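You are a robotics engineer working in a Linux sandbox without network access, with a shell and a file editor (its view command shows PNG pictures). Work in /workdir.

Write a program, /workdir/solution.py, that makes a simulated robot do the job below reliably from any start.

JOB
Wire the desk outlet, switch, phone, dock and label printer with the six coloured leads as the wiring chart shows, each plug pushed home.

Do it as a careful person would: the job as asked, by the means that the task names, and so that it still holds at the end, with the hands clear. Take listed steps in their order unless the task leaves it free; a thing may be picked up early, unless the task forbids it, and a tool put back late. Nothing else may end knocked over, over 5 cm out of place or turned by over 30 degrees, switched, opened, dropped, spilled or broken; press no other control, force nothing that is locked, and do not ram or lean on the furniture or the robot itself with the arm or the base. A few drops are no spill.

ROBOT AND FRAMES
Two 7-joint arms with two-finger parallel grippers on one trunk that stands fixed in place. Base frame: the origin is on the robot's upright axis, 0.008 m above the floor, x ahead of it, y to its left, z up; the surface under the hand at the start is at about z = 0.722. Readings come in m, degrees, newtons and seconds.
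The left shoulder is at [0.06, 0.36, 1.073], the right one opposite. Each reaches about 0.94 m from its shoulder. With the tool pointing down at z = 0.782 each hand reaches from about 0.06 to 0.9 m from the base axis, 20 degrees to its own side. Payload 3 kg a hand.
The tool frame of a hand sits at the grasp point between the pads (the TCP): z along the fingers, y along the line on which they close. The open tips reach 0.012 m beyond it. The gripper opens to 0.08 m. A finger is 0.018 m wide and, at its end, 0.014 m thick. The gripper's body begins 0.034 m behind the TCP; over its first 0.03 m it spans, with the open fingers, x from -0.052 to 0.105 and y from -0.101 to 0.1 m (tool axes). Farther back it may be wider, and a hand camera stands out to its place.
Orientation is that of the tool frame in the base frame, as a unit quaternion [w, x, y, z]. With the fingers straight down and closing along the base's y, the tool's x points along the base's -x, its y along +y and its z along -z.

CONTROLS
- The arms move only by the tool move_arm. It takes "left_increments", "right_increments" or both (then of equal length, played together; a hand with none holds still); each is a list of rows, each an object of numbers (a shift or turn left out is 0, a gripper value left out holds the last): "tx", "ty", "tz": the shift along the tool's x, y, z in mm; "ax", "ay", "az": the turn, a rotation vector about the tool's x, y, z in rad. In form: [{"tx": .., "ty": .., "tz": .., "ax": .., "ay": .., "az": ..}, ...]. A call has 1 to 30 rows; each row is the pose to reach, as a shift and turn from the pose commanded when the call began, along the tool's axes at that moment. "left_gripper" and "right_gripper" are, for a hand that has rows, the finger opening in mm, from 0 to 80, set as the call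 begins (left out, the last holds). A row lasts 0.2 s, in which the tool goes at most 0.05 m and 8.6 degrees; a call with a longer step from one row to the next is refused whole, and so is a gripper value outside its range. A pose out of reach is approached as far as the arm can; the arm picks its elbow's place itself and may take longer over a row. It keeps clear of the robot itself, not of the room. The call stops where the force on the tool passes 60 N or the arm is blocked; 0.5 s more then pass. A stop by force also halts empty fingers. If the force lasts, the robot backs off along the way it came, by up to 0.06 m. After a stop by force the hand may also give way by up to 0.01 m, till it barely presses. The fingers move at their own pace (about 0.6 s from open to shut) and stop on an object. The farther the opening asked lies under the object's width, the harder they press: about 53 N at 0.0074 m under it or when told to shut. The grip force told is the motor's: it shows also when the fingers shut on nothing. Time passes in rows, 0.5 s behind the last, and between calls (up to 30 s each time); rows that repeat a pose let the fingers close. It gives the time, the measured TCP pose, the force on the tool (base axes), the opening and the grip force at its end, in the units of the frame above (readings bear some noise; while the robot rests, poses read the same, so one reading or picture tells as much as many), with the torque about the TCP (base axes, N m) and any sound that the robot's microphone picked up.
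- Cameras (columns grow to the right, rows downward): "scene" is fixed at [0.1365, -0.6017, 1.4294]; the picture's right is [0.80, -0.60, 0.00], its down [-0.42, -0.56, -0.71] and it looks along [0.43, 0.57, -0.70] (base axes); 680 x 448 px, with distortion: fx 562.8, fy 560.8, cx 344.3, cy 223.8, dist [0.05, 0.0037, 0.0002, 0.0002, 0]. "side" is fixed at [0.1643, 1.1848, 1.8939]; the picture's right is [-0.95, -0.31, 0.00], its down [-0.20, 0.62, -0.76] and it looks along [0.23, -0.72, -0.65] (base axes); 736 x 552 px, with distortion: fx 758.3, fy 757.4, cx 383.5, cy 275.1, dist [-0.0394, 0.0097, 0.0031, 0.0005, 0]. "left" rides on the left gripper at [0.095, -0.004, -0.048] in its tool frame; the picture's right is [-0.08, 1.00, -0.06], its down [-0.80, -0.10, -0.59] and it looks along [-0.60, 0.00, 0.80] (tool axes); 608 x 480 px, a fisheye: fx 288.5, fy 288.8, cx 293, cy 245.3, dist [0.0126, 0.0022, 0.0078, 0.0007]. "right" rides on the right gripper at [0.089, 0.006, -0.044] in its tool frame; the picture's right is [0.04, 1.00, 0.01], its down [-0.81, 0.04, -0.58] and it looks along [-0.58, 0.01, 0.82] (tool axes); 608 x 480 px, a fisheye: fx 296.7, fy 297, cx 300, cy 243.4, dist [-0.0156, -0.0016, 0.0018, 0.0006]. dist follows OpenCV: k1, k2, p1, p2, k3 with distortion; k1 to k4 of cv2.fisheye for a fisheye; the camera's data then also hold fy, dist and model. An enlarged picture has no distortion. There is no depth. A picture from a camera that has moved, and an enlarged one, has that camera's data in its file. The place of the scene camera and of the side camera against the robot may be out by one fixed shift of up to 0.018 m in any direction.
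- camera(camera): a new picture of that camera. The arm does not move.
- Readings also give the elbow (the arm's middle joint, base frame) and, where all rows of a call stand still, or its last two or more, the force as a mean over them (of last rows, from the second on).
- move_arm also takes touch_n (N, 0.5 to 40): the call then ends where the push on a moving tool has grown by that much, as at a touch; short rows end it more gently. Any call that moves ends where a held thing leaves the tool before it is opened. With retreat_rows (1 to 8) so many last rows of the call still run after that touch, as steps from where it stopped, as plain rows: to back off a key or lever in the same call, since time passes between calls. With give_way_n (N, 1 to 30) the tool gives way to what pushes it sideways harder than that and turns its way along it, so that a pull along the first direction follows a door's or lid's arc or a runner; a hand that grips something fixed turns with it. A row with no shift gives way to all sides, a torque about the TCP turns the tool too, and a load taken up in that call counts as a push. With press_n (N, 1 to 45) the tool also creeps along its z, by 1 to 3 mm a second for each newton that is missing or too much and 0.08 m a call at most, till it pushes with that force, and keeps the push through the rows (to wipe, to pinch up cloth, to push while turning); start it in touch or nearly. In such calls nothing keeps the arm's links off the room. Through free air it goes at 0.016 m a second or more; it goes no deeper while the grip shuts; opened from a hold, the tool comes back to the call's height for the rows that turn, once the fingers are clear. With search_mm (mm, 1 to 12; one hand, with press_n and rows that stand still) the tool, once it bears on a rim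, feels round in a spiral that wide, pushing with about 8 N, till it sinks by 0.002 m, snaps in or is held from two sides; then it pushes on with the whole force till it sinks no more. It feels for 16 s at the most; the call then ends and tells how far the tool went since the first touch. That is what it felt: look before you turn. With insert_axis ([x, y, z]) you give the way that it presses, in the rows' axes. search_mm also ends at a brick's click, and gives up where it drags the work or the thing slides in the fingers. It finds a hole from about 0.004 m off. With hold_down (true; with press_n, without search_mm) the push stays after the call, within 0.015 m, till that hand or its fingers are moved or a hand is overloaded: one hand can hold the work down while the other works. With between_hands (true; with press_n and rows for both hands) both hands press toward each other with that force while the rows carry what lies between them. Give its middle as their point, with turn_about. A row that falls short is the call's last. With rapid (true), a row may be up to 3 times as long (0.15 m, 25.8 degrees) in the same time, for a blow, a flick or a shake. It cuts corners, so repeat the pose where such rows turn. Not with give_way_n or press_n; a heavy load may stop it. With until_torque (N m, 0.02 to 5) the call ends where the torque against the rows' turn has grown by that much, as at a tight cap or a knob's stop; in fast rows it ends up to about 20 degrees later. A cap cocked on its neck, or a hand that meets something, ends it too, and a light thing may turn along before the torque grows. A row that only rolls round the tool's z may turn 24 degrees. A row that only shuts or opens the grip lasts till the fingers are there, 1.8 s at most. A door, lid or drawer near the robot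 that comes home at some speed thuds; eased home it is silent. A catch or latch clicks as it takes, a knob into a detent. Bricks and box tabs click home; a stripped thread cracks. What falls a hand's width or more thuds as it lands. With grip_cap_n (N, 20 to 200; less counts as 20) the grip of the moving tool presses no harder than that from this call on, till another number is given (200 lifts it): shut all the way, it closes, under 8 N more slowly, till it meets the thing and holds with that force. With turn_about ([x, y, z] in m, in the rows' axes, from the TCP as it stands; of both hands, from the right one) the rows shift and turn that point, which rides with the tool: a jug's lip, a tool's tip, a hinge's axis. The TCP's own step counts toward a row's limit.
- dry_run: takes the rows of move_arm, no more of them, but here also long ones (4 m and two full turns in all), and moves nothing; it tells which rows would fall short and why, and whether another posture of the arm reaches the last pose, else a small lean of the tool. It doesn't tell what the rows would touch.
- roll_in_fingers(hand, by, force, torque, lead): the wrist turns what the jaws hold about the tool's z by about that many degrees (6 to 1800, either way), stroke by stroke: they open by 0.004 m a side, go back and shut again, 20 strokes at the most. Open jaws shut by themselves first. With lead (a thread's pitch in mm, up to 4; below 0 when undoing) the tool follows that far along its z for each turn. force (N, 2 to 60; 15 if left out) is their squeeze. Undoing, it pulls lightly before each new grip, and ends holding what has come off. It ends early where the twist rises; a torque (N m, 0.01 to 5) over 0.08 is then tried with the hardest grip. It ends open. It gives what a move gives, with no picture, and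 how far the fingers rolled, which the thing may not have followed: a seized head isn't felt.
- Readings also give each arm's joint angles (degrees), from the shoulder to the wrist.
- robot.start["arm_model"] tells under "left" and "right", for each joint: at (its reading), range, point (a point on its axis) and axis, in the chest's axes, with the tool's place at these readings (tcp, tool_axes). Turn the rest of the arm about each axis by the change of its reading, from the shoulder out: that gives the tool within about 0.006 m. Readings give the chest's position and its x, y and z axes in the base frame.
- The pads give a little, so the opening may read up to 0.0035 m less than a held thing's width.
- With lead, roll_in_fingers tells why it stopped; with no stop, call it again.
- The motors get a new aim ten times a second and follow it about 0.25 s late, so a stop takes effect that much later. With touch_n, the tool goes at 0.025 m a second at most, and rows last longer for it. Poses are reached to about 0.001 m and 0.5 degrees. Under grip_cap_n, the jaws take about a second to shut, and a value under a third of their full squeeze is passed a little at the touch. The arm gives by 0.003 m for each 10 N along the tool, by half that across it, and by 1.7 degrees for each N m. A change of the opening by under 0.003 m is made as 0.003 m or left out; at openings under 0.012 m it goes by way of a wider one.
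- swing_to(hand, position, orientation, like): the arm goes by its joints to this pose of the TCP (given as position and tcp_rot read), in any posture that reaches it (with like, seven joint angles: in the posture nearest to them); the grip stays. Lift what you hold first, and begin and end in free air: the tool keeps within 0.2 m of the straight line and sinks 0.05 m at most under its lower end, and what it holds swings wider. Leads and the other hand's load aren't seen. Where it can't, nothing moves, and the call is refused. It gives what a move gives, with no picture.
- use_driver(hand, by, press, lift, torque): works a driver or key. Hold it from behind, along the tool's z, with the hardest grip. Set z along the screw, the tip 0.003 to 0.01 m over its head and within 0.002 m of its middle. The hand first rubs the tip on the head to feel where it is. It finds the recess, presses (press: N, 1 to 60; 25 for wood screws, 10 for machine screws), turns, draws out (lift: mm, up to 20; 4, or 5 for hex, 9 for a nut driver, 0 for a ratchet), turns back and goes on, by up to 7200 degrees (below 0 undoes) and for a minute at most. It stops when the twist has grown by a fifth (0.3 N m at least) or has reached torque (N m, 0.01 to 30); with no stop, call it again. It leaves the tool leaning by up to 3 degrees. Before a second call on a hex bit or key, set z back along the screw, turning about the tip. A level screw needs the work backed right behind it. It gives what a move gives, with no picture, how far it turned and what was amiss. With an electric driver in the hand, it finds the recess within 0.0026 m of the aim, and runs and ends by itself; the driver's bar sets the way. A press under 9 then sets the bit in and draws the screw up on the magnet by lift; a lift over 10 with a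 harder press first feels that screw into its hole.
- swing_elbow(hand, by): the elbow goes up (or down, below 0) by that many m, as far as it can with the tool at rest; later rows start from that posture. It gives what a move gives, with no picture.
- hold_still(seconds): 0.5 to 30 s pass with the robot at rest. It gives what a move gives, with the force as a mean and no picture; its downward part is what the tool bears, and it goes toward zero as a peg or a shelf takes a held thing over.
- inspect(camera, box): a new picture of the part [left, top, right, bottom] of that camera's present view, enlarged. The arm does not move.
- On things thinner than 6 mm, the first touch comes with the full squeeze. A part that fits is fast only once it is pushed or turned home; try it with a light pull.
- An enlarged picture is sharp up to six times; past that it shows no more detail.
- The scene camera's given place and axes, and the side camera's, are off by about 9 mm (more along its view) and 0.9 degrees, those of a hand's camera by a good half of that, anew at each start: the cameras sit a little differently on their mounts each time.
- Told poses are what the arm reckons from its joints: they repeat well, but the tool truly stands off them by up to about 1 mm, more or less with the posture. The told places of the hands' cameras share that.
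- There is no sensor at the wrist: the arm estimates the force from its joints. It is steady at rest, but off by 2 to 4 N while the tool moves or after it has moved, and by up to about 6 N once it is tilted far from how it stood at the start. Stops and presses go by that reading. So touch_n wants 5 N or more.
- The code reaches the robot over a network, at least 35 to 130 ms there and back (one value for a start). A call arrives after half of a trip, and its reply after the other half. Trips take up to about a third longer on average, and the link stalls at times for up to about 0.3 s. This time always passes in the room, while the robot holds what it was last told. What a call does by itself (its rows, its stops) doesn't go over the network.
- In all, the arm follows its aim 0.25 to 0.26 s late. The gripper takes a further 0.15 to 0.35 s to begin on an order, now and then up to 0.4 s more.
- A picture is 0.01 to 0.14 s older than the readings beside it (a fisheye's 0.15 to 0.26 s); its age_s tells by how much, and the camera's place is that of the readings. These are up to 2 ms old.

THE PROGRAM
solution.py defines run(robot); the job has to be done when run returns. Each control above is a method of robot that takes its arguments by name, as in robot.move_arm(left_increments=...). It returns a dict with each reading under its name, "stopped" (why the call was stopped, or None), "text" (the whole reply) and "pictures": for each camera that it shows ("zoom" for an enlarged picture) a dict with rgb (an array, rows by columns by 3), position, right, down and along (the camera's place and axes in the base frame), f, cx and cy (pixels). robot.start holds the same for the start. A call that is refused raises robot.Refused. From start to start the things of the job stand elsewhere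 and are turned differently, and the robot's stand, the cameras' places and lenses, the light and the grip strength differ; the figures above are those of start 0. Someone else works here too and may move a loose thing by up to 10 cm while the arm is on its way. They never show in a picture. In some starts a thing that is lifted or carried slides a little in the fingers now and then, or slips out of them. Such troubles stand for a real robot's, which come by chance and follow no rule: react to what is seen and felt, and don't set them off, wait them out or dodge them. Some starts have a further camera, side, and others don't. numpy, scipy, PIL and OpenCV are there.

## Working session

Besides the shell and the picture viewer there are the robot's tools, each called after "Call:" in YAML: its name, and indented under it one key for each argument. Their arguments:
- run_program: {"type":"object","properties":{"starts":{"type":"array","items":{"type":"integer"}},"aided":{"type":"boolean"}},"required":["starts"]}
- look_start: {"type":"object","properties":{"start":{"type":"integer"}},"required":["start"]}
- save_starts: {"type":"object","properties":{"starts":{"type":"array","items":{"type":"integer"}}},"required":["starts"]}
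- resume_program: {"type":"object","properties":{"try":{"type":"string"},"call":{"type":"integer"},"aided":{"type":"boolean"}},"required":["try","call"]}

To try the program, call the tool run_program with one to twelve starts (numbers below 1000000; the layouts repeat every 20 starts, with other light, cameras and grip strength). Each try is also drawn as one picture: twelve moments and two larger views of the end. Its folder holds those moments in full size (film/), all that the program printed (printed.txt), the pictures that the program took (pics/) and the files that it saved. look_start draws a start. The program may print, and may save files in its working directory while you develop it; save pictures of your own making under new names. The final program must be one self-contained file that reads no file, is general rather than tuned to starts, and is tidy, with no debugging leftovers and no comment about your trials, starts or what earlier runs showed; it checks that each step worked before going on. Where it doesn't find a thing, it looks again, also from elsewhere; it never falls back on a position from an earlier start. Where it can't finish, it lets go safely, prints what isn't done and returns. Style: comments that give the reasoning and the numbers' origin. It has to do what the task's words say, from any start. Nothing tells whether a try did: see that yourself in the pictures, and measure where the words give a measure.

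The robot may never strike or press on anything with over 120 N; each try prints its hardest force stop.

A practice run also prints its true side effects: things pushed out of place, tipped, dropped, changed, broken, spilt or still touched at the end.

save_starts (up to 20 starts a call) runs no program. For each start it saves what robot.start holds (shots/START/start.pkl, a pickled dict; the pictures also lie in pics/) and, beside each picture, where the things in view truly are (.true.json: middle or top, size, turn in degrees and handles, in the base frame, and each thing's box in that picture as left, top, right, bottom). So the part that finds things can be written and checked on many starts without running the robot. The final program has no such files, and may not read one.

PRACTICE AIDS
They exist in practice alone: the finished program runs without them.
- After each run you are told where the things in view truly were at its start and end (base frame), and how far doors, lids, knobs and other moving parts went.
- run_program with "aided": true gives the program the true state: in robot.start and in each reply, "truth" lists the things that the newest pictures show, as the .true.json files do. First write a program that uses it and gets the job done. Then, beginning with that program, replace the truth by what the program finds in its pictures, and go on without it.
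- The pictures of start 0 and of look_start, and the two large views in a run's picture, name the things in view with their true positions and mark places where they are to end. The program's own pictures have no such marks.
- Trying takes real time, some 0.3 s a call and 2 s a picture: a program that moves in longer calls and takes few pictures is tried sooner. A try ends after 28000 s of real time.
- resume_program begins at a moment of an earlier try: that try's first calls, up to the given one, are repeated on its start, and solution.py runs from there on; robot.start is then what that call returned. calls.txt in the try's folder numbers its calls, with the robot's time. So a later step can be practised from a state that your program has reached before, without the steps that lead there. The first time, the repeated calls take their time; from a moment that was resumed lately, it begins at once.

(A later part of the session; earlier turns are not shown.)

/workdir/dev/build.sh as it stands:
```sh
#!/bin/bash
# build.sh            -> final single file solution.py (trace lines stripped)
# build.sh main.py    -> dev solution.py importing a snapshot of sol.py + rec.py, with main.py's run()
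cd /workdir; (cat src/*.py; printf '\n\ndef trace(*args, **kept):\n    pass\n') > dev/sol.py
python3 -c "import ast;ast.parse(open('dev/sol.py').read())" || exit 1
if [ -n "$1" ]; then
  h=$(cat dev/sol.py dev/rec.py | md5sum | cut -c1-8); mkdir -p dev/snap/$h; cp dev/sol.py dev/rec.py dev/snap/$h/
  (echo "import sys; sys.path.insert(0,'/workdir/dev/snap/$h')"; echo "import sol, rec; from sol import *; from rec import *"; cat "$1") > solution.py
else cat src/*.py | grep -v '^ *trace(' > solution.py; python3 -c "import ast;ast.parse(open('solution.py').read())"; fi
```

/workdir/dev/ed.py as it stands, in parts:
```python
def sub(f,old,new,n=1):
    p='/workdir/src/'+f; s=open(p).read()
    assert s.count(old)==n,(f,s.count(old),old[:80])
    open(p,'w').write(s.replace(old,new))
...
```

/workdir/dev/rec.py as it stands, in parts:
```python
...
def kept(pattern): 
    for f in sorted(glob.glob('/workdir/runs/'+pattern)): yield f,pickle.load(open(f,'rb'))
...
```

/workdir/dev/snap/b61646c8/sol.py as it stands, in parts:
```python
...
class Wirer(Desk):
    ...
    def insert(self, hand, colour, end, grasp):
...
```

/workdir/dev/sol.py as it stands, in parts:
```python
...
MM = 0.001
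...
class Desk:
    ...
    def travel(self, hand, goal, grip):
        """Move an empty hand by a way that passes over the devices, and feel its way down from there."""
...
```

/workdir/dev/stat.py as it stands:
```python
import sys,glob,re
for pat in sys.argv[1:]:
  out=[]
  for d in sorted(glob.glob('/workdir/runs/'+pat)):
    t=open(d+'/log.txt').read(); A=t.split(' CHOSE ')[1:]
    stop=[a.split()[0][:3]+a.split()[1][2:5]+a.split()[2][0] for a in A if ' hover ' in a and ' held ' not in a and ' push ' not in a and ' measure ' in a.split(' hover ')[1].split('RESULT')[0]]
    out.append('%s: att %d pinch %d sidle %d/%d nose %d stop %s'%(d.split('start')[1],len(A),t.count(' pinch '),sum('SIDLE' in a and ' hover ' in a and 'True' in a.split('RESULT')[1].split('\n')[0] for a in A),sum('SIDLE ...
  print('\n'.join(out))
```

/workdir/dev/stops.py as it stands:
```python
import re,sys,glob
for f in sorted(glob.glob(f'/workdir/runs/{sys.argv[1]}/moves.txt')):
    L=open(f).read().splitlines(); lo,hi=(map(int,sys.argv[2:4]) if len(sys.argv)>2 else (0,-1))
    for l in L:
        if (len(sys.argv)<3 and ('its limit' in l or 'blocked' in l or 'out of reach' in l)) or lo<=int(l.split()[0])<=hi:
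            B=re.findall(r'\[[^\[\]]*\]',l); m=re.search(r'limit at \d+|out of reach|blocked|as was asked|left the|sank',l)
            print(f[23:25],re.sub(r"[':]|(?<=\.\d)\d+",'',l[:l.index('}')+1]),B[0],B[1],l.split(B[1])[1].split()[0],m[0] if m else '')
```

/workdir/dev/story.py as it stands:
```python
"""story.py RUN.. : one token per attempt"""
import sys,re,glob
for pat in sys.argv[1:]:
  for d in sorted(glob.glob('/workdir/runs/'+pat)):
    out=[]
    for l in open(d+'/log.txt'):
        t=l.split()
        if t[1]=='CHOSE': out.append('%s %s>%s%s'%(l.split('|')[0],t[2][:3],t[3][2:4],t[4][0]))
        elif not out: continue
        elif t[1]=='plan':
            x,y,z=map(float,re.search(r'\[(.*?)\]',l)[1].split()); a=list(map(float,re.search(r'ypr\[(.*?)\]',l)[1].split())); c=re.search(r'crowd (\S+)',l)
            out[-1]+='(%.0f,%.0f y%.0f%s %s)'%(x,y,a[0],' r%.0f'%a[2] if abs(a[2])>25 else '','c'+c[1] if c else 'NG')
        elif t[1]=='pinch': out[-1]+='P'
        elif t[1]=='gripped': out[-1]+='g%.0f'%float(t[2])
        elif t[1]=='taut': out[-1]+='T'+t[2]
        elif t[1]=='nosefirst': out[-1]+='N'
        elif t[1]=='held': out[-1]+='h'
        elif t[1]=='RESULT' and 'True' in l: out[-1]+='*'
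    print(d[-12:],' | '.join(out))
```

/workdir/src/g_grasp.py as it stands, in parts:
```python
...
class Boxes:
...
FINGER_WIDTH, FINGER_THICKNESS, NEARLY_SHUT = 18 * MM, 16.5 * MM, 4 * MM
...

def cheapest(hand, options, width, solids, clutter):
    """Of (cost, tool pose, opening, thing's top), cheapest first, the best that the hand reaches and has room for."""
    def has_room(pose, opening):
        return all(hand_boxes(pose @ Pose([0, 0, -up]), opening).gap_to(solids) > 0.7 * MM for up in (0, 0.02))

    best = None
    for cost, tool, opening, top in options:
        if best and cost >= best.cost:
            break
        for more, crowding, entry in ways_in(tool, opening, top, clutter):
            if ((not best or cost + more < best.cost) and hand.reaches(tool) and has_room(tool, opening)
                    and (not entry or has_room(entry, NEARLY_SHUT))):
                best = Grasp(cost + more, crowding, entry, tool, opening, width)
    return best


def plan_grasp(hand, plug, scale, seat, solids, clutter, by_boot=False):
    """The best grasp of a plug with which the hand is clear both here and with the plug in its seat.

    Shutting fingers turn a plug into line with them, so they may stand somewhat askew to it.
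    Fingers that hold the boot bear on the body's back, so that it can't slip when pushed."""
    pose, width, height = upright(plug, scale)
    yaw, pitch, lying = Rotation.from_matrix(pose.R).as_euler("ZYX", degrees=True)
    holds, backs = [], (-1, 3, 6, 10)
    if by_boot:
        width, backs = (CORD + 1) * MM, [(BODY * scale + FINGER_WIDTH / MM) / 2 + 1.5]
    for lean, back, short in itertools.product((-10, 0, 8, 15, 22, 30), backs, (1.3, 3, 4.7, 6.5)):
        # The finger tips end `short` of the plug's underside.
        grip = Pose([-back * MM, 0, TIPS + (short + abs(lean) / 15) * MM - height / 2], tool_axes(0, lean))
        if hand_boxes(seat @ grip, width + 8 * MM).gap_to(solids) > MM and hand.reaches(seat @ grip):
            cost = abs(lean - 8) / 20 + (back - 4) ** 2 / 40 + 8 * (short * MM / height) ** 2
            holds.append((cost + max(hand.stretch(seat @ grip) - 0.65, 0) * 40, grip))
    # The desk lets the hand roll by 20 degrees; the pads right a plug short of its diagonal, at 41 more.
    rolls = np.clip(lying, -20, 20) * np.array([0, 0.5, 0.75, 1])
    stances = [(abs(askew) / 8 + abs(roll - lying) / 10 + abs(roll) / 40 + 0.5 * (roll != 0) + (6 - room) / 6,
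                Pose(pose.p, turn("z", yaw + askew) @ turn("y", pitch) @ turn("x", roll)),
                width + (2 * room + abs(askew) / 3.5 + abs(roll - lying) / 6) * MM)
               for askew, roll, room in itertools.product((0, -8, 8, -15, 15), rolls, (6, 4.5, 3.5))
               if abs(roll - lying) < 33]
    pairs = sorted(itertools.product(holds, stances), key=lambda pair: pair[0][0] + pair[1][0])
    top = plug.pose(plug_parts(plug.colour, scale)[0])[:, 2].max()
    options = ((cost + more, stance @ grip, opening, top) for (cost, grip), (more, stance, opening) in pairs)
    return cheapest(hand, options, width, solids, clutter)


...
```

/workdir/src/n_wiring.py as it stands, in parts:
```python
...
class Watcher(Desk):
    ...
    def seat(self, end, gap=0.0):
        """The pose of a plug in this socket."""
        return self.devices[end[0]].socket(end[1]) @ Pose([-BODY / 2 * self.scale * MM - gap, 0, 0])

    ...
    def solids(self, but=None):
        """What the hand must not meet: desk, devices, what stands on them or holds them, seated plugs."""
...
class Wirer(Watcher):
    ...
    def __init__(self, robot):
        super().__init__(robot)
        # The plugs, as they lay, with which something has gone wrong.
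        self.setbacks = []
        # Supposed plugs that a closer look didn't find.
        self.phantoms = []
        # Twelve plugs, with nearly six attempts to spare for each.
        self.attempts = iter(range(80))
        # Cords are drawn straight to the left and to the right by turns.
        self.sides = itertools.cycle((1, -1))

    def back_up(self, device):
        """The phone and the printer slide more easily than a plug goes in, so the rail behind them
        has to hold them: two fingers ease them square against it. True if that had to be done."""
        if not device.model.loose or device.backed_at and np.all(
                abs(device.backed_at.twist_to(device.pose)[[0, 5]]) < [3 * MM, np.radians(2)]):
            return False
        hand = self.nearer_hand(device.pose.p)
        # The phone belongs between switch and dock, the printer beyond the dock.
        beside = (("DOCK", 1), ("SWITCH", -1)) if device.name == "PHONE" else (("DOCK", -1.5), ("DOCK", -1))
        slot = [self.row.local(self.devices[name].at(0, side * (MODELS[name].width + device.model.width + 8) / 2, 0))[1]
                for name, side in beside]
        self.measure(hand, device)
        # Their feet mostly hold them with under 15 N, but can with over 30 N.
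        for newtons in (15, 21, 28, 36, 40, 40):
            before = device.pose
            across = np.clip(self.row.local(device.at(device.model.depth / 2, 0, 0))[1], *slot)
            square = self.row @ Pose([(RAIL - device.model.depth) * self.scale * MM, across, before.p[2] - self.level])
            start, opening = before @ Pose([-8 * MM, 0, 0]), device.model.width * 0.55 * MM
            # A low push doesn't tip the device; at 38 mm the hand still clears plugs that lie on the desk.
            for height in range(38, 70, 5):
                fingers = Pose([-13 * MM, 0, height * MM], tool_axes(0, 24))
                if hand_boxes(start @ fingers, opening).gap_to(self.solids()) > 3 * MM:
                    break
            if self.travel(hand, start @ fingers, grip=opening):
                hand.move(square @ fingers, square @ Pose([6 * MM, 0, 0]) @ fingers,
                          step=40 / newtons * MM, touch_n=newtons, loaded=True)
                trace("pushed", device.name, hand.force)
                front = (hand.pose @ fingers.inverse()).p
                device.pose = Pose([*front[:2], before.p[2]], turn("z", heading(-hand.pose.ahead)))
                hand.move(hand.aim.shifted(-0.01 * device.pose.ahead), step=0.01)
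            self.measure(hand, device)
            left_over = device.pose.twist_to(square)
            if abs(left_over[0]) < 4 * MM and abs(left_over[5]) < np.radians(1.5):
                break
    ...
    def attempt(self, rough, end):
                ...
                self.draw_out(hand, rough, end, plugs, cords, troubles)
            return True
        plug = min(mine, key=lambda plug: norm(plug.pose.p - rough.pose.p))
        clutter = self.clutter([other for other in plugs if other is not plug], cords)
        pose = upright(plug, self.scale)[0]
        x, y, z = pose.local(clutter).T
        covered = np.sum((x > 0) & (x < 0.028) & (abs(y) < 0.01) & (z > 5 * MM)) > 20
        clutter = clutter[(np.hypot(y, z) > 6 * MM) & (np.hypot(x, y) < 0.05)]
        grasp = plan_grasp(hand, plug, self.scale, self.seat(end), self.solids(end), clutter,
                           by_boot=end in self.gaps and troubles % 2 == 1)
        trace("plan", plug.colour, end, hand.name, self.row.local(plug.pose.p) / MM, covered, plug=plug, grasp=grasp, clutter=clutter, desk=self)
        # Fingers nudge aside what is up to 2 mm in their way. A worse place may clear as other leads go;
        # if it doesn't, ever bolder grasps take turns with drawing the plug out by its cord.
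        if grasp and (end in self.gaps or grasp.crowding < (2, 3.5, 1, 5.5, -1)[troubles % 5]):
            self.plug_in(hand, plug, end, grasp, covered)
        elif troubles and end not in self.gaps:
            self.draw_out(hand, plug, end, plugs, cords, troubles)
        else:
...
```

Call:
run_program:
  starts: [240,242,243,245,249,252,255,257]

```text
start 240: the program ran to its end; ended at 1417 s after 688 calls; force stops 0; side effects: none; picture: runs/042_start240/film.png
truly, at the start (base frame, m): yellow lead middle [0.458, 0.127, 0.725]; yellow plug middle [0.544, 0.186, 0.729], turned -74.0 degrees; yellow plug middle [0.577, 0.142, 0.729], turned -71.0 degrees; black lead middle [0.368, 0.246, 0.719]; black plug middle [0.444, 0.297, 0.728], turned -84.0 degrees; black plug middle [0.495, 0.255, 0.728], turned -80.0 degrees; blue lead middle [0.459, -0.116, 0.725]; blue plug middle [0.563, -0.064, 0.729], turned -79.0 degrees; blue plug middle [0.574, -0.157, 0.729], turned -96.0 degrees; green lead middle [0.462, 0.035, 0.725]; green plug middle [0.572, 0.023, 0.727], turned -128.0 degrees; green plug middle [0.561, -0.016, 0.727], turned -98.0 degrees; red lead middle [0.335, -0.259, 0.726]; red plug middle [0.452, -0.224, 0.729], turned -96.0 degrees; red plug middle [0.429, -0.344, 0.729], turned -113.0 degrees; white lead middle [0.421, -0.236, 0.725]
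truly, at the end (base frame, m): yellow lead middle [0.552, 0.179, 0.736]; yellow plug middle [0.668, 0.249, 0.751], turned -100.0 degrees; yellow plug middle [0.638, 0.075, 0.751], turned -100.0 degrees; black lead middle [0.546, 0.179, 0.737]; black plug middle [0.659, 0.207, 0.751], turned -99.0 degrees; black plug middle [0.644, 0.118, 0.751], turned -100.0 degrees; blue lead middle [0.52, -0.003, 0.737]; blue plug middle [0.63, 0.032, 0.751], turned -100.0 degrees; blue plug middle [0.622, -0.031, 0.751], turned -100.0 degrees; green lead middle [0.515, -0.124, 0.741]; green plug middle [0.614, -0.075, 0.751], turned -100.0 degrees; green plug middle [0.581, -0.255, 0.751], turned -101.0 degrees; red lead middle [0.514, -0.121, 0.737]; red plug middle [0.606, -0.119, 0.751], turned -102.0 degrees; red plug middle [0.588, -0.215, 0.751], turned -99.0 degrees; white lead middle [0.501, -0.28, 0.746]
All twelve plugs are home.

start 242: the program ran to its end; ended at 1475 s after 691 calls; force stops 0; side effects: none; picture: runs/042_start242/film.png
truly, at the start (base frame, m): yellow lead middle [0.62, 0.156, 0.74]; yellow plug middle [0.72, 0.224, 0.743], turned -83.0 degrees; yellow plug middle [0.732, 0.103, 0.743], turned -79.0 degrees; black lead middle [0.615, 0.282, 0.739]; black plug middle [0.71, 0.315, 0.742], turned -95.0 degrees; black plug middle [0.732, 0.25, 0.742], turned -94.0 degrees; blue lead middle [0.527, -0.085, 0.741]; blue plug middle [0.622, -0.08, 0.743], turned -109.0 degrees; blue plug middle [0.644, -0.111, 0.743], turned -92.0 degrees; green lead middle [0.577, -0.025, 0.739]; green plug middle [0.644, 0.044, 0.742], turned -67.0 degrees; green plug middle [0.692, 0.021, 0.742], turned -52.0 degrees; red lead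 middle [0.563, -0.363, 0.74]; red plug middle [0.617, -0.241, 0.743], turned -48.0 degrees; red plug middle [0.683, -0.37, 0.743], turned -52.0 degrees; white lead middle [0.597, -0.173, 0.739]
truly, at the end (base frame, m): yellow lead middle [0.676, 0.223, 0.75]; yellow plug middle [0.785, 0.295, 0.765], turned -96.0 degrees; yellow plug middle [0.766, 0.121, 0.765], turned -96.0 degrees; black lead middle [0.669, 0.22, 0.752]; black plug middle [0.779, 0.255, 0.765], turned -97.0 degrees; black plug middle [0.769, 0.162, 0.765], turned -96.0 degrees; blue lead middle [0.653, 0.023, 0.751]; blue plug middle [0.762, 0.08, 0.765], turned -96.0 degrees; blue plug middle [0.755, -0.029, 0.765], turned -96.0 degrees; green lead middle [0.647, -0.103, 0.754]; green plug middle [0.75, -0.071, 0.764], turned -97.0 degrees; green plug middle [0.729, -0.212, 0.765], turned -97.0 degrees; red lead middle [0.636, -0.128, 0.752]; red plug middle [0.745, -0.114, 0.765], turned -97.0 degrees; red plug middle [0.733, -0.173, 0.765], turned -96.0 degrees; white lead middle [0.616, -0.278, 0.751]
All twelve plugs are home.

start 243: the program ran to its end; ended at 1644 s after 763 calls; force stops 0; side effects: none; picture: runs/042_start243/film.png
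truly, at the start (base frame, m): yellow lead middle [0.478, 0.061, 0.726]; yellow plug middle [0.575, 0.102, 0.729], turned -95.0 degrees; yellow plug middle [0.598, 0.034, 0.729], turned -87.0 degrees; black lead middle [0.584, 0.21, 0.725]; black plug middle [0.698, 0.212, 0.728], turned -92.0 degrees; black plug middle [0.68, 0.167, 0.728], turned -94.0 degrees; blue lead middle [0.49, -0.133, 0.727]; blue plug middle [0.574, -0.144, 0.729], turned -130.0 degrees; blue plug middle [0.609, -0.177, 0.729], turned -106.0 degrees; green lead middle [0.486, -0.073, 0.726]; green plug middle [0.583, -0.053, 0.728], turned -98.0 degrees; green plug middle [0.604, -0.077, 0.728], turned -82.0 degrees; red lead middle [0.482, -0.396, 0.726]; red plug middle [0.549, -0.5, 0.729], turned -159.0 degrees; red plug middle [0.509, -0.484, 0.729], turned -146.0 degrees; white lead middle [0.455, -0.288, 0.726]
truly, at the end (base frame, m): yellow lead middle [0.622, 0.115, 0.737]; yellow plug middle [0.738, 0.182, 0.751], turned -101.0 degrees; yellow plug middle [0.705, 0.01, 0.751], turned -101.0 degrees; black lead middle [0.617, 0.122, 0.736]; black plug middle [0.728, 0.142, 0.751], turned -101.0 degrees; black plug middle [0.711, 0.051, 0.751], turned -101.0 degrees; blue lead middle [0.584, -0.06, 0.737]; blue plug middle [0.697, -0.031, 0.751], turned -101.0 degrees; blue plug middle [0.683, -0.122, 0.751], turned -101.0 degrees; green lead middle [0.584, -0.188, 0.741]; green plug middle [0.675, -0.165, 0.751], turned -101.0 degrees; green plug middle [0.641, -0.319, 0.751], turned -102.0 degrees; red lead middle [0.588, -0.199, 0.735]; red plug middle [0.666, -0.208, 0.751], turned -101.0 degrees; red plug middle [0.648, -0.28, 0.751], turned -100.0 degrees; white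 lead middle [0.526, -0.357, 0.739]
All twelve plugs are home.

start 245: the program ran to its end; ended at 1365 s after 651 calls; force stops 0; side effects: none; picture: runs/042_start245/film.png
truly, at the start (base frame, m): yellow lead middle [0.366, 0.309, 0.727]; yellow plug middle [0.479, 0.333, 0.731], turned -102.0 degrees; yellow plug middle [0.469, 0.294, 0.731], turned -75.0 degrees; black lead middle [0.314, 0.383, 0.727]; black plug middle [0.379, 0.454, 0.73], turned -48.0 degrees; black plug middle [0.428, 0.426, 0.73], turned -60.0 degrees; blue lead middle [0.417, 0.052, 0.727]; blue plug middle [0.505, 0.124, 0.731], turned -66.0 degrees; blue plug middle [0.529, 0.069, 0.731], turned -66.0 degrees; green lead middle [0.441, 0.157, 0.727]; green plug middle [0.478, 0.251, 0.729], turned -37.0 degrees; green plug middle [0.569, 0.2, 0.729], turned -63.0 degrees; red lead middle [0.344, -0.066, 0.724]; red plug middle [0.437, -0.095, 0.731], turned -140.0 degrees; red plug middle [0.43, -0.158, 0.731], turned -127.0 degrees; white lead middle [0.429, 0.005, 0.729]
truly, at the end (base frame, m): yellow lead middle [0.454, 0.364, 0.739]; yellow plug middle [0.537, 0.473, 0.754], turned -80.0 degrees; yellow plug middle [0.569, 0.299, 0.754], turned -80.0 degrees; black lead middle [0.447, 0.375, 0.738]; black plug middle [0.544, 0.429, 0.754], turned -80.0 degrees; black plug middle [0.56, 0.341, 0.754], turned -79.0 degrees; blue lead middle [0.481, 0.184, 0.739]; blue plug middle [0.577, 0.255, 0.754], turned -79.0 degrees; blue plug middle [0.596, 0.161, 0.754], turned -80.0 degrees; green lead middle [0.522, 0.048, 0.738]; green plug middle [0.604, 0.117, 0.754], turned -80.0 degrees; green plug middle [0.63, -0.031, 0.754], turned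 -80.0 degrees; red lead middle [0.521, -0.003, 0.742]; red plug middle [0.612, 0.071, 0.754], turned -79.0 degrees; red plug middle [0.622, 0.01, 0.754], turned -80.0 degrees; white lead middle [0.571, -0.068, 0.747]
All twelve plugs are home.

start 249: the program ran to its end; ended at 2959 s after 1383 calls; force stops 1, the hardest at 60 N; side effects: none; picture: runs/042_start249/film.png
truly, at the start (base frame, m): yellow lead middle [0.366, 0.247, 0.724]; yellow plug middle [0.452, 0.256, 0.727], turned -121.0 degrees; yellow plug middle [0.492, 0.22, 0.727], turned -94.0 degrees; black lead middle [0.389, 0.368, 0.723]; black plug middle [0.507, 0.349, 0.726], turned -113.0 degrees; black plug middle [0.469, 0.3, 0.726], turned -103.0 degrees; blue lead middle [0.431, -0.012, 0.724]; blue plug middle [0.545, 0.033, 0.727], turned -81.0 degrees; blue plug middle [0.533, -0.027, 0.728], turned -75.0 degrees; green lead middle [0.393, 0.105, 0.723]; green plug middle [0.488, 0.13, 0.726], turned -102.0 degrees; green plug middle [0.514, 0.105, 0.726], turned -75.0 degrees; red lead middle [0.396, -0.214, 0.724]; red plug middle [0.471, -0.182, 0.727], turned -129.0 degrees; red plug middle [0.519, -0.203, 0.727], turned -71.0 degrees; white lead middle [0.427, -0.086, 0.724]
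truly, at the end (base frame, m): yellow lead middle [0.476, 0.309, 0.738]; yellow plug middle [0.574, 0.405, 0.75], turned -86.0 degrees; yellow plug middle [0.583, 0.229, 0.75], turned -88.0 degrees; black lead middle [0.47, 0.319, 0.735]; black plug middle [0.574, 0.362, 0.75], turned -88.0 degrees; black plug middle [0.579, 0.272, 0.75], turned -87.0 degrees; blue lead middle [0.53, 0.079, 0.756]; blue plug middle [0.585, 0.184, 0.75], turned -85.0 degrees; blue plug middle [0.591, 0.101, 0.75], turned 93.0 degrees; green lead middle [0.528, -0.065, 0.744]; green plug middle [0.593, 0.055, 0.75], turned -86.0 degrees; green plug middle [0.6, -0.106, 0.75], turned -88.0 degrees; red lead middle [0.501, -0.002, 0.736]; red plug middle [0.595, 0.01, 0.75], turned -88.0 degrees; red plug middle [0.598, -0.064, 0.75], turned -87.0 degrees; white lead middle [0.527, -0.146, 0.743]
All twelve plugs are home.

start 252: the program ran to its end; ended at 1806 s after 843 calls; force stops 1, the hardest at 60 N; side effects: none; picture: runs/042_start252/film.png
truly, at the start (base frame, m): yellow lead middle [0.432, 0.015, 0.737]; yellow plug middle [0.536, 0.09, 0.741], turned -63.0 degrees; yellow plug middle [0.519, 0.022, 0.741], turned -38.0 degrees; black lead middle [0.5, 0.218, 0.739]; black plug middle [0.622, 0.232, 0.741], turned -103.0 degrees; black plug middle [0.567, 0.228, 0.74], turned -34.0 degrees; blue lead middle [0.541, -0.13, 0.737]; blue plug middle [0.636, -0.069, 0.741], turned -70.0 degrees; blue plug middle [0.637, -0.09, 0.741], turned -53.0 degrees; green lead middle [0.524, -0.06, 0.737]; green plug middle [0.605, 0.02, 0.739], turned -60.0 degrees; green plug middle [0.634, -0.032, 0.739], turned -60.0 degrees; red lead middle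 [0.5, -0.347, 0.737]; red plug middle [0.61, -0.327, 0.741], turned -90.0 degrees; red plug middle [0.607, -0.366, 0.741], turned -87.0 degrees; white lead middle [0.521, -0.233, 0.737]
truly, at the end (base frame, m): yellow lead middle [0.582, 0.169, 0.752]; yellow plug middle [0.679, 0.264, 0.762], turned -85.0 degrees; yellow plug middle [0.688, 0.089, 0.762], turned -87.0 degrees; black lead middle [0.577, 0.177, 0.749]; black plug middle [0.679, 0.223, 0.762], turned -87.0 degrees; black plug middle [0.684, 0.13, 0.762], turned -87.0 degrees; blue lead middle [0.589, -0.016, 0.748]; blue plug middle [0.69, 0.048, 0.762], turned -87.0 degrees; blue plug middle [0.701, -0.064, 0.762], turned -87.0 degrees; green lead middle [0.603, -0.199, 0.749]; green plug middle [0.703, -0.107, 0.762], turned -87.0 degrees; green plug middle [0.705, -0.245, 0.762], turned -87.0 degrees; red lead middle [0.596, -0.178, 0.749]; red plug middle [0.705, -0.149, 0.762], turned -87.0 degrees; red plug middle [0.702, -0.206, 0.762], turned -87.0 degrees; white lead middle [0.606, -0.31, 0.749]
All twelve plugs are home.

start 255: the program ran to its end; ended at 1868 s after 882 calls; force stops 0; side effects: none; picture: runs/042_start255/film.png
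truly, at the start (base frame, m): yellow lead middle [0.449, 0.162, 0.733]; yellow plug middle [0.517, 0.255, 0.737], turned -59.0 degrees; yellow plug middle [0.547, 0.211, 0.737], turned -40.0 degrees; black lead middle [0.445, 0.306, 0.733]; black plug middle [0.468, 0.399, 0.736], turned -77.0 degrees; black plug middle [0.588, 0.324, 0.736], turned -75.0 degrees; blue lead middle [0.522, 0.036, 0.735]; blue plug middle [0.624, 0.026, 0.737], turned -119.0 degrees; blue plug middle [0.63, -0.004, 0.737], turned -94.0 degrees; green lead middle [0.517, 0.088, 0.733]; green plug middle [0.595, 0.131, 0.735], turned -111.0 degrees; green plug middle [0.634, 0.114, 0.735], turned -63.0 degrees; red lead middle [0.609, -0.292, 0.733]; red plug middle [0.658, -0.18, 0.737], turned -49.0 degrees; red plug middle [0.745, -0.303, 0.737], turned -86.0 degrees; white lead middle [0.519, -0.039, 0.732]
truly, at the end (base frame, m): yellow lead middle [0.522, 0.285, 0.743]; yellow plug middle [0.597, 0.397, 0.759], turned -75.0 degrees; yellow plug middle [0.642, 0.226, 0.759], turned -76.0 degrees; black lead middle [0.517, 0.281, 0.745]; black plug middle [0.606, 0.355, 0.759], turned -75.0 degrees; black plug middle [0.63, 0.267, 0.759], turned -75.0 degrees; blue lead middle [0.564, 0.108, 0.744]; blue plug middle [0.653, 0.185, 0.759], turned -75.0 degrees; blue plug middle [0.681, 0.088, 0.759], turned -75.0 degrees; green lead middle [0.62, -0.075, 0.749]; green plug middle [0.693, 0.044, 0.759], turned -75.0 degrees; green plug middle [0.727, -0.098, 0.759], turned -75.0 degrees; red lead middle [0.607, -0.062, 0.744]; red plug middle [0.703, 0.001, 0.759], turned -75.0 degrees; red plug middle [0.717, -0.058, 0.759], turned -75.0 degrees; white lead middle [0.643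, -0.189, 0.745]
All twelve plugs are home.

start 257: the program ran to its end; ended at 1776 s after 810 calls; force stops 0; side effects: none; picture: runs/042_start257/film.png
truly, at the start (base frame, m): yellow lead middle [0.409, 0.328, 0.73]; yellow plug middle [0.458, 0.266, 0.729], turned -150.0 degrees; yellow plug middle [0.526, 0.283, 0.73], turned -122.0 degrees; black lead middle [0.402, 0.373, 0.726]; black plug middle [0.503, 0.361, 0.728], turned -110.0 degrees; black plug middle [0.508, 0.34, 0.728], turned -94.0 degrees; blue lead middle [0.44, 0.03, 0.726]; blue plug middle [0.526, 0.097, 0.729], turned -74.0 degrees; blue plug middle [0.561, 0.027, 0.729], turned -77.0 degrees; green lead middle [0.497, 0.18, 0.727]; green plug middle [0.606, 0.208, 0.728], turned -90.0 degrees; green plug middle [0.605, 0.148, 0.728], turned -90.0 degrees; red lead middle [0.453, -0.26, 0.726]; red plug middle [0.555, -0.178, 0.729], turned -57.0 degrees; red plug middle [0.525, -0.243, 0.729], turned -18.0 degrees; white lead middle [0.439, -0.054, 0.727]
truly, at the end (base frame, m): yellow lead middle [0.569, 0.372, 0.744]; yellow plug middle [0.627, 0.432, 0.751], turned -86.0 degrees; yellow plug middle [0.638, 0.257, 0.751], turned -87.0 degrees; black lead middle [0.525, 0.34, 0.738]; black plug middle [0.627, 0.391, 0.751], turned -87.0 degrees; black plug middle [0.634, 0.298, 0.751], turned -86.0 degrees; blue lead middle [0.539, 0.16, 0.737]; blue plug middle [0.641, 0.215, 0.751], turned -86.0 degrees; blue plug middle [0.651, 0.12, 0.751], turned -86.0 degrees; green lead middle [0.603, -0.053, 0.748]; green plug middle [0.654, 0.077, 0.751], turned 94.0 degrees; green plug middle [0.659, -0.078, 0.75], turned -86.0 degrees; red lead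 middle [0.584, -0.054, 0.739]; red plug middle [0.656, 0.034, 0.751], turned -85.0 degrees; red plug middle [0.656, -0.038, 0.751], turned -87.0 degrees; white lead middle [0.578, -0.15, 0.754]
All twelve plugs are home.
```

```bash
cd /workdir; dev/build.sh; python3 dev/stat.py '042_*' 2>&1 | tail -9; python3 dev/story.py '042_start249' 2>&1 | tail -2; python3 dev/stops.py '042_*' 2>&1 | tail -14 | cut -c1-230; python3 dev/t21.py '042_*' 2>&1 | head -6 | cut -c1-40
```

```text
240: att 17 pinch 1 sidle 1/1 nose 0 stop 
242: att 19 pinch 2 sidle 1/1 nose 0 stop 
243: att 20 pinch 1 sidle 0/0 nose 0 stop 
245: att 13 pinch 0 sidle 2/2 nose 1 stop 
249: att 41 pinch 8 sidle 0/7 nose 0 stop 
252: att 23 pinch 3 sidle 1/2 nose 0 stop 
255: att 24 pinch 5 sidle 0/0 nose 0 stop 
257: att 23 pinch 2 sidle 0/0 nose 0 stop whiPRI0
042_start249 137 whi>PR0(-78,-352 y-12 c0.0)g17h* | 182 gre>DO1(-90,-120 y12 c1.3) | 207 yel>SW1(-106,-3 y-7 c0.0)g15h* | 250 blu>SW2(-67,-198 y32 c0.0)g15h* | 291 bla>OU1(-82,124 y-26 c0.0)g12h* | 335 red>PH2(-146,-403 y-41 c6.2) | 345 yel>OU0(-81,64 y7 c0.0)g15h* | 385 bla>SW0(-112,60 y-38 c0.0)g12h* | 424 gre>DO1(-90,-121 y12 c2.2) | 444 gre>PH1(-113,-92 y-12 c3.8) | 454 red>PH2(-146,-403 y-41 c4.4)Pg1 | 484 red>PH2(-114,-241 y-34 c5.1) | 494 whi>DO2(-36,-282 y-23 c4.8) | 502 red>PH2(-114,-241 y-34 c5.1)Pg2 | 531 red>PH2(-90,-202 y-3 c0.0)g15h* | 573 whi>DO2(-36,-282 y-22 c4.8)Pg3 | 597 whi>DO2(-70,-331 y-13 c5.0) | 604 whi>DO2(-70,-331 y-13 c5.0)Pg1 | 627 whi>DO2(-131,-358 y52 c0.0)g17h* | 671 red>DO0(-127,-415 y-67 c0.0)g15h* | 714 gre>PH1(-113,-92 y-12 c0.0)g11h* | 760 blu>PH0(-76,-318 y11 c3.4) | 771 blu>PH0(-76,-318 y11 c5.5)Pg4 | 804 blu>PH0(-105,-316 y8 c5.5) | 815 blu>PH0(-105,-316 y8 c5.1) | 833 gre>DO1(-79,-121 y59 c4.0)Pg2 | 863 gre>DO1(-144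,-224 y84 c1.5)g11h* | 906 blu>PH0 | 973 blu>PH0(-98,-306 y9 c5.9)Pg2 | 1009 blu>PH0(-187,-174 y-29 r39 c5.3) | 1020 blu>PH0(-188,-174 y-28 r41 c4.2)Pg1 | 1053 blu>PH0(-192,-193 y-27 c0.0)g13T1 | 1088 blu>PH0(-180,-127 y16 r66 c0.0)g13T-1 | 1120 blu>PH0(-132,-115 y-13 c0.3) | 1148 blu>PH0(-137,-91 y-10 c0.0) | 1176 blu>PH0(-144,-114 y5 c0.0) | 1204 blu>PH0(-151,-139 y24 c2.0) | 1233 blu>PH0(-157,-122 y2 c0.0) | 1261 blu>PH0(-152,-96 y-1 c0.0) | 1289 blu>PH0(-151,-119 y15 c0.4) | 1317 blu>PH0(-153,-147 y16 c2.9)g15h*
24 167 right 14 {press_n 25} [0.6039, -0.2558, 0.7589] [-21.4, -0.3, -0.1] 0.0166 out of reach
24 1104 left 3 {left_gripper 0.0} [0.4166, 0.0906, 0.7374] [-1.7, 2.2, 0.3] 0.0129 limit at 60
25 82 right 14 {touch_n 15.0} [0.7009, -0.1073, 0.7733] [-3.8, -0.5, 3.6] 0.0766 limit at 60
yellow 16 searched 0 failed 0 first [-1.
black 18 searched 0 failed 1 first [-1.5
white 16 searched 0 failed 0 first [-1.1
red 16 searched 0 failed 0 first [-2.02 
green 16 searched 0 failed 0 first [-3.1
blue 16 searched 0 failed 0 first [-2.51
```

```bash
cd /workdir && awk -F'|' '$1>=1088 && $1<=1200' runs/042_start249/log.txt | grep -v -E "measure|RESULT|CHOSE" | cut -c1-210; awk '($1>=1099 && $1<=1106)||($1>=1131&&$1<=1141)' runs/042_start249/moves.txt | sed -E 's/\[[-0-9., ]{38,}\]//' | cut -c1-200; echo; awk '($1>=79 && $1<=85)' runs/042_start252/moves.txt | sed -E 's/\[[-0-9., ]{38,}\]//' | cut -c1-330; head -12 runs/042_start252/log.txt | cut -c1-100
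```

```text
1088|2599s scan #167 blu0.73[-181,-127,7] blu0.50[-221,-143,7] blu0.47[-206,-141,5]
1099|2614s study #169 blu0.54[-180,-127,9]
1099|2614s plan blue ('PHONE', 0) left [-180.3 -127.0 8.6] False #170 ypr[15.6 2.7 65.8] cost 2.6 crowd 0.0 lean 8 grip[-6.0 -1.0 7.3] open 32 stance[15.6 2.7 -7.5]
1102|2619s hover 0.69 [1.5 -0.6 0.3] #171
1104|2622s gripped 12.90 16.00 [-1.7 2.2 0.3] 
1107|2660s taut -1 [-182.3 -197.7 59.3] [0.2 3.5 -1.9] 12.70 
1120|2714s scan #172 blu0.68[-132,-114,7]
1131|2729s study #174 blu0.70[-132,-115,7]
1131|2731s plan blue ('PHONE', 0) left [-132.0 -114.7 6.7] True #175 ypr[-13.3 0.8 1.2] SIDLE-20 cost 6.6 crowd 0.3 lean 15 grip[-10.0 0.2 9.5] open 28 stance[-13.3 0.8 1.2]
1134|2737s hover 0.68 [1.8 0.2 -0.2] #176
1138|2751s touched [3.0 -0.2 12.0] [-2.0 2.9 -1.6] 
1148|2771s scan #177 blu0.66[-137,-91,7]
1159|2788s study #179 blu0.70[-137,-91,7]
1159|2789s plan blue ('PHONE', 0) left [-137.0 -90.6 6.7] True #180 ypr[-10.2 1.4 0.4] SIDLE20 cost 4.7 crowd 0.0 lean 8 grip[-6.0 0.0 7.4] open 28 stance[-10.2 1.4 0.4]
1162|2798s hover 0.63 [2.0 -0.5 0.3] #181
1166|2810s touched [2.8 -0.3 13.5] [-1.0 2.5 1.5] 
1176|2826s scan #182 blu0.78[-144,-114,7]
1187|2843s study #184 blu0.71[-143,-114,7]
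1187|2844s plan blue ('PHONE', 0) left [-143.5 -113.7 6.9] True #185 ypr[4.7 1.0 -0.5] SIDLE20 cost 5.7 crowd 0.0 lean 8 grip[-6.1 -0.1 7.4] open 30 stance[-3.3 1.0 -0.7]
1190|2852s hover 0.60 [0.9 -0.3 0.1] #186
1194|2865s touched [1.7 0.2 13.5] [-1.0 1.6 0.5] 
1100 left 5 {'left_gripper': 32.02637901496763} [0.4128, 0.0904, 0.8549] [-0.6, 1.1, -0.3] 0.0315 0.0  []
1101 left 19 {'touch_n': 10.0} [0.4128, 0.0902, 0.7764] [-1.9, 1.4, 0.5] 0.0315 0.1  []
1103 left 12 {'touch_n': 9.0} [0.4167, 0.0906, 0.7371] [-0.6, 2.4, -0.5] 0.0315 0.1  []
1104 left 3 {'left_gripper': 0.0} [0.4166, 0.0906, 0.7374] [-1.7, 2.2, 0.3] 0.0129 63.7  ['stops so far: 1, the hardest at 60 N', 'stopped in row 1 (left hand): the force on the tool passed its limit 
1105 left 22 {'touch_n': 12.0} [0.4176, 0.0714, 0.7792] [-2.1, 2.7, -1.4] 0.0129 63.8  ['stops so far: 1, the hardest at 60 N']
1106 left 21 {'touch_n': 12.0} [0.4201, 0.0462, 0.7793] [-1.3, 2.6, -0.3] 0.0127 64.4  ['stops so far: 1, the hardest at 60 N']
1132 left 9 {'left_gripper': 28.18954337959186} [0.4498, 0.111, 0.8542] [-3.3, 0.0, -2.3] 0.0281 0.1  ['stops so far: 1, the hardest at 60 N']
1133 left 19 {'touch_n': 10.0} [0.4496, 0.1113, 0.7747] [-1.1, 3.2, 0.1] 0.0281 0.1  ['stops so far: 1, the hardest at 60 N']
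1135 left 7 {'left_gripper': 4.0} [0.4484, 0.092, 0.7781] [-0.9, 2.9, -1.0] 0.004 0.1  ['stops so far: 1, the hardest at 60 N']
1136 left 14 {'touch_n': 9.0} [0.4594, 0.1104, 0.7487] [-2.4, 2.0, -1.3] 0.004 0.0  ['stops so far: 1, the hardest at 60 N']
1137 left 4 {'left_gripper': 28.18954337959186} [0.4593, 0.1103, 0.7487] [-2.4, 2.0, -1.3] 0.0281 0.2  ['stops so far: 1, the hardest at 60 N']
1138 left 6 {'touch_n': 9.0} [0.4593, 0.1102, 0.7484] [-2.0, 2.9, -1.6] 0.0281 0.1  ['stops so far: 1, the hardest at 60 N', "stopped in row 2 (left hand): the force on the tool changed by as much as 
1139 left 3 {'left_gripper': 28.18954337959186} [0.4593, 0.1102, 0.7484] [-2.0, 3.0, -1.6] 0.0281 0.1  ['stops so far: 1, the hardest at 60 N']
1140 left 5 {'touch_n': 10.0} [0.4485, 0.1117, 0.7914] [-2.1, 1.7, -3.2] 0.0281 0.0  ['stops so far: 1, the hardest at 60 N']
1141 left 7 {'touch_n': 8.0} [0.4485, 0.112, 0.8549] [-1.5, 2.9, -2.2] 0.0281 0.1  ['stops so far: 1, the hardest at 60 N']

79 right 5 {'right_gripper': 77.0} [0.6729, -0.1164, 0.8683] [0.6, 0.0, 2.0] 0.0797 0.0  []
80 right 22 {'touch_n': 10.0} [0.6719, -0.1153, 0.7707] [-0.8, -0.1, 0.5] 0.0797 0.1  []
81 right 1 {'touch_n': 10.0} [0.672, -0.1154, 0.7708] [-0.6, -0.2, 0.5] 0.0797 0.0  []
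82 right 14 {'touch_n': 15.0} [0.7009, -0.1073, 0.7733] [-3.8, -0.5, 3.6] 0.0766 0.1  ['stops so far: 1, the hardest at 60 N', 'stopped in row 14 (right hand): the force on the tool passed its limit at 60 N (the readings are from after the stop); the commanded pose is now the measured one']
83 right 1 {} [0.6913, -0.1075, 0.7726] [0.6, 1.2, 0.8] 0.0766 0.1  ['stops so far: 1, the hardest at 60 N']
84 right 10 {'touch_n': 8.0} [0.6909, -0.1072, 0.8688] [0.6, 0.1, 1.2] 0.0766 0.0  ['stops so far: 1, the hardest at 60 N']
85 right 8 {'right_gripper': 80.0} [0.6848, -0.0924, 0.8826] [0.9, -0.6, 1.3] 0.0797 0.1  ['stops so far: 1, the hardest at 60 N']
29|34s mount left [0.7 -3.4 -15.3 0.5 -0.2 0.0] 0.08 10 
33|40s mount left [0.7 -3.2 -15.3 0.5 -0.2 0.0] 0.08 10 
66|84s mount right [-0.9 1.7 -5.1 0.2 -0.6 0.5] 0.12 10 
70|91s mount right [-0.9 2.0 -5.1 0.2 -0.6 0.5] 0.12 10 
78|100s measure PHONE right [-16.7 -202.2 -0.7] 5.90 0 0.12 [-0.8 -0.1 0.3] 2 0.13 [-0.6 0.1 0.2] 1 
82|107s pushed PHONE [-3.8 -0.5 3.6] 
88|115s measure PHONE right [5.3 -196.5 -0.3] -0.14 0 0.12 [-1.3 -0.5 -0.3] 2 0.13 [-1.4 0.6 -0.1] 1
92|120s measure PRINTER right [-55.0 -446.8 1.0] -4.15 0 0.24 [-5.9 -0.7 0.9] #3
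97|130s pushed PRINTER [-11.5 -0.5 0.8] 
103|138s measure PRINTER right [5.2 -452.4 0.8] -0.11 0 0.20 [-5.1 -0.1 -0.3] #4
110|156s scan #5 yel0.82[-185,-61,7] yel0.81[-165,6,7] blu0.74[-74,-178,7] blu0.72[-74,-157,7] red0.
110|156s CHOSE red ('PHONE', 2) 
```

```bash
cd /workdir && python3 - <<'E' 2>&1 | tail -20
import sys; sys.path.insert(0,'/workdir/dev')
from rec import *
rows=[]
for n in (174,179):
    s=next(kept(f'042_start249/keep/{n:03d}*'))[1]
    rows.append(np.hstack([cv2.resize(v.rgb[::-1,::-1,::-1],(400,400)) for v in s['views']]))
im=np.vstack(rows); cv2.imwrite('v/a.png',np.clip(im*(220/np.percentile(im,98)),0,255).astype(np.uint8))
E
grep -h "'touch_n': 15.0" runs/042_*/moves.txt | grep -o -E "^[0-9]+ (left|right) [0-9]+|stopped in row [0-9]+" | tr '\n' ' '
```

```text
82 right 14 stopped in row 7 106 right 8 stopped in row 8 606 right 22 stopped in row 22 82 right 12 96 right 17 82 right 11 stopped in row 11 96 right 14 stopped in row 14 88 left 14 stopped in row 14 102 right 22 stopped in row 6 284 left 6 83 left 8 stopped in row 8 97 right 17 stopped in row 6 796 left 6 924 left 17 stopped in row 5 82 right 14 stopped in row 14 96 right 22 235 left 6 83 left 16 stopped in row 16 98 right 17 stopped in row 17 83 left 15 stopped in row 7 108 right 16 stopped in row 6 195 left 6 
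```

View /workdir/v/a.png

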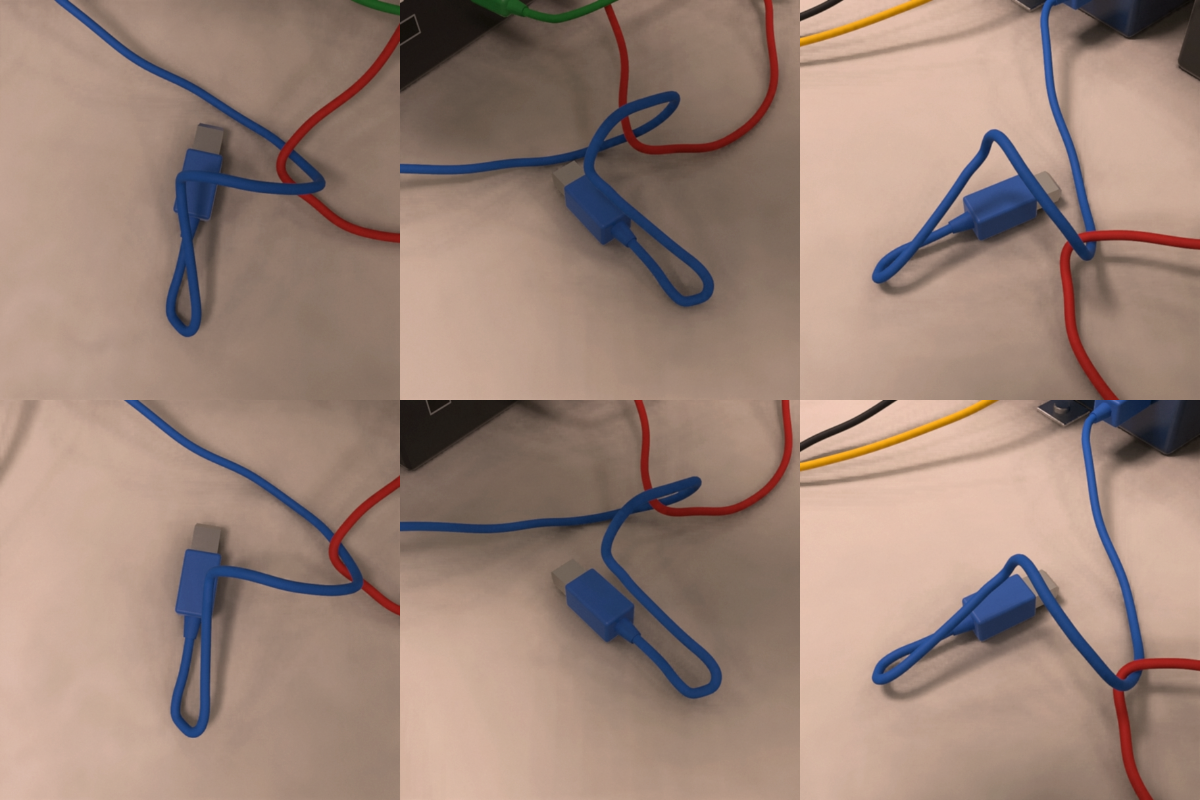

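```bash
cd /workdir && cp -r src dev/src_042 && cat > /tmp/e.py <<'E'
import sys; sys.path.insert(0,'/workdir/dev')
from ed import *
sub('g_grasp.py','def cheapest(hand, options, width, solids, clutter):','def cheapest(hand, options, width, solids, clutter, sideways=True):')
sub('g_grasp.py','and (not entry or has_room(entry, NEARLY_SHUT))):','and (not entry or sideways and has_room(entry, NEARLY_SHUT))):')
sub('g_grasp.py','def plan_grasp(hand, plug, scale, seat, solids, clutter, by_boot=False):','def plan_grasp(hand, plug, scale, seat, solids, clutter, by_boot, sideways):')
sub('g_grasp.py','    return cheapest(hand, options, width, solids, clutter)\n','    return cheapest(hand, options, width, solids, clutter, sideways)\n')
sub('n_wiring.py','''        # Twelve plugs, with nearly''','''        # By end, whether the last grasp planned for it came in sideways.
        self.sidled = {}
        # Twelve plugs, with nearly''')
sub('n_wiring.py','''        grasp = plan_grasp(hand, plug, self.scale, self.seat(end), self.solids(end), clutter,
                           by_boot=end in self.gaps and troubles % 2 == 1)''','''        # A cord that is brushed aside may take the plug along, so that isn't tried twice running.
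        grasp = plan_grasp(hand, plug, self.scale, self.seat(end), self.solids(end), clutter,
                           by_boot=end in self.gaps and troubles % 2 == 1, sideways=not self.sidled.get(end))''')
sub('n_wiring.py','''        else:
            return False
        return True

    def wire(''','''        else:
            return False
        self.sidled[end] = bool(grasp and grasp.entry)
        return True

    def wire(''')
sub('n_wiring.py','''            if self.travel(hand, start @ fingers, grip=opening):
''','''            if self.travel(hand, start @ fingers, grip=opening):
                # A stop takes effect 0.25 s late, so the firmer the push, the slower it goes.
''')
sub('n_wiring.py','step=40 / newtons * MM','step=24 / newtons * MM')
E
python3 /tmp/e.py && dev/build.sh && python3 dev/lint.py 2>&1 | tail; awk 'length>120' solution.py; cp solution.py dev/final_043.py; grep -n -i -E "trace|open\(|import |start [0-9]|trial|earlier run" solution.py; wc -l solution.py
```

```text
unused top ['run']
unread attrs set()
undefined in persist {'trouble'}
10:import itertools
11:from collections import namedtuple
12:from contextlib import suppress
13:from functools import lru_cache
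15:import cv2
16:import numpy as np
17:from PIL import Image, ImageDraw, ImageFont
18:from scipy import ndimage
19:from scipy.optimize import least_squares
20:from scipy.spatial import ConvexHull, QhullError, cKDTree
21:from scipy.spatial.transform import Rotation
1356:        """A lead's plugs in the order in which its loop, traced half way from each, runs anticlockwise."""
1822 solution.py
```

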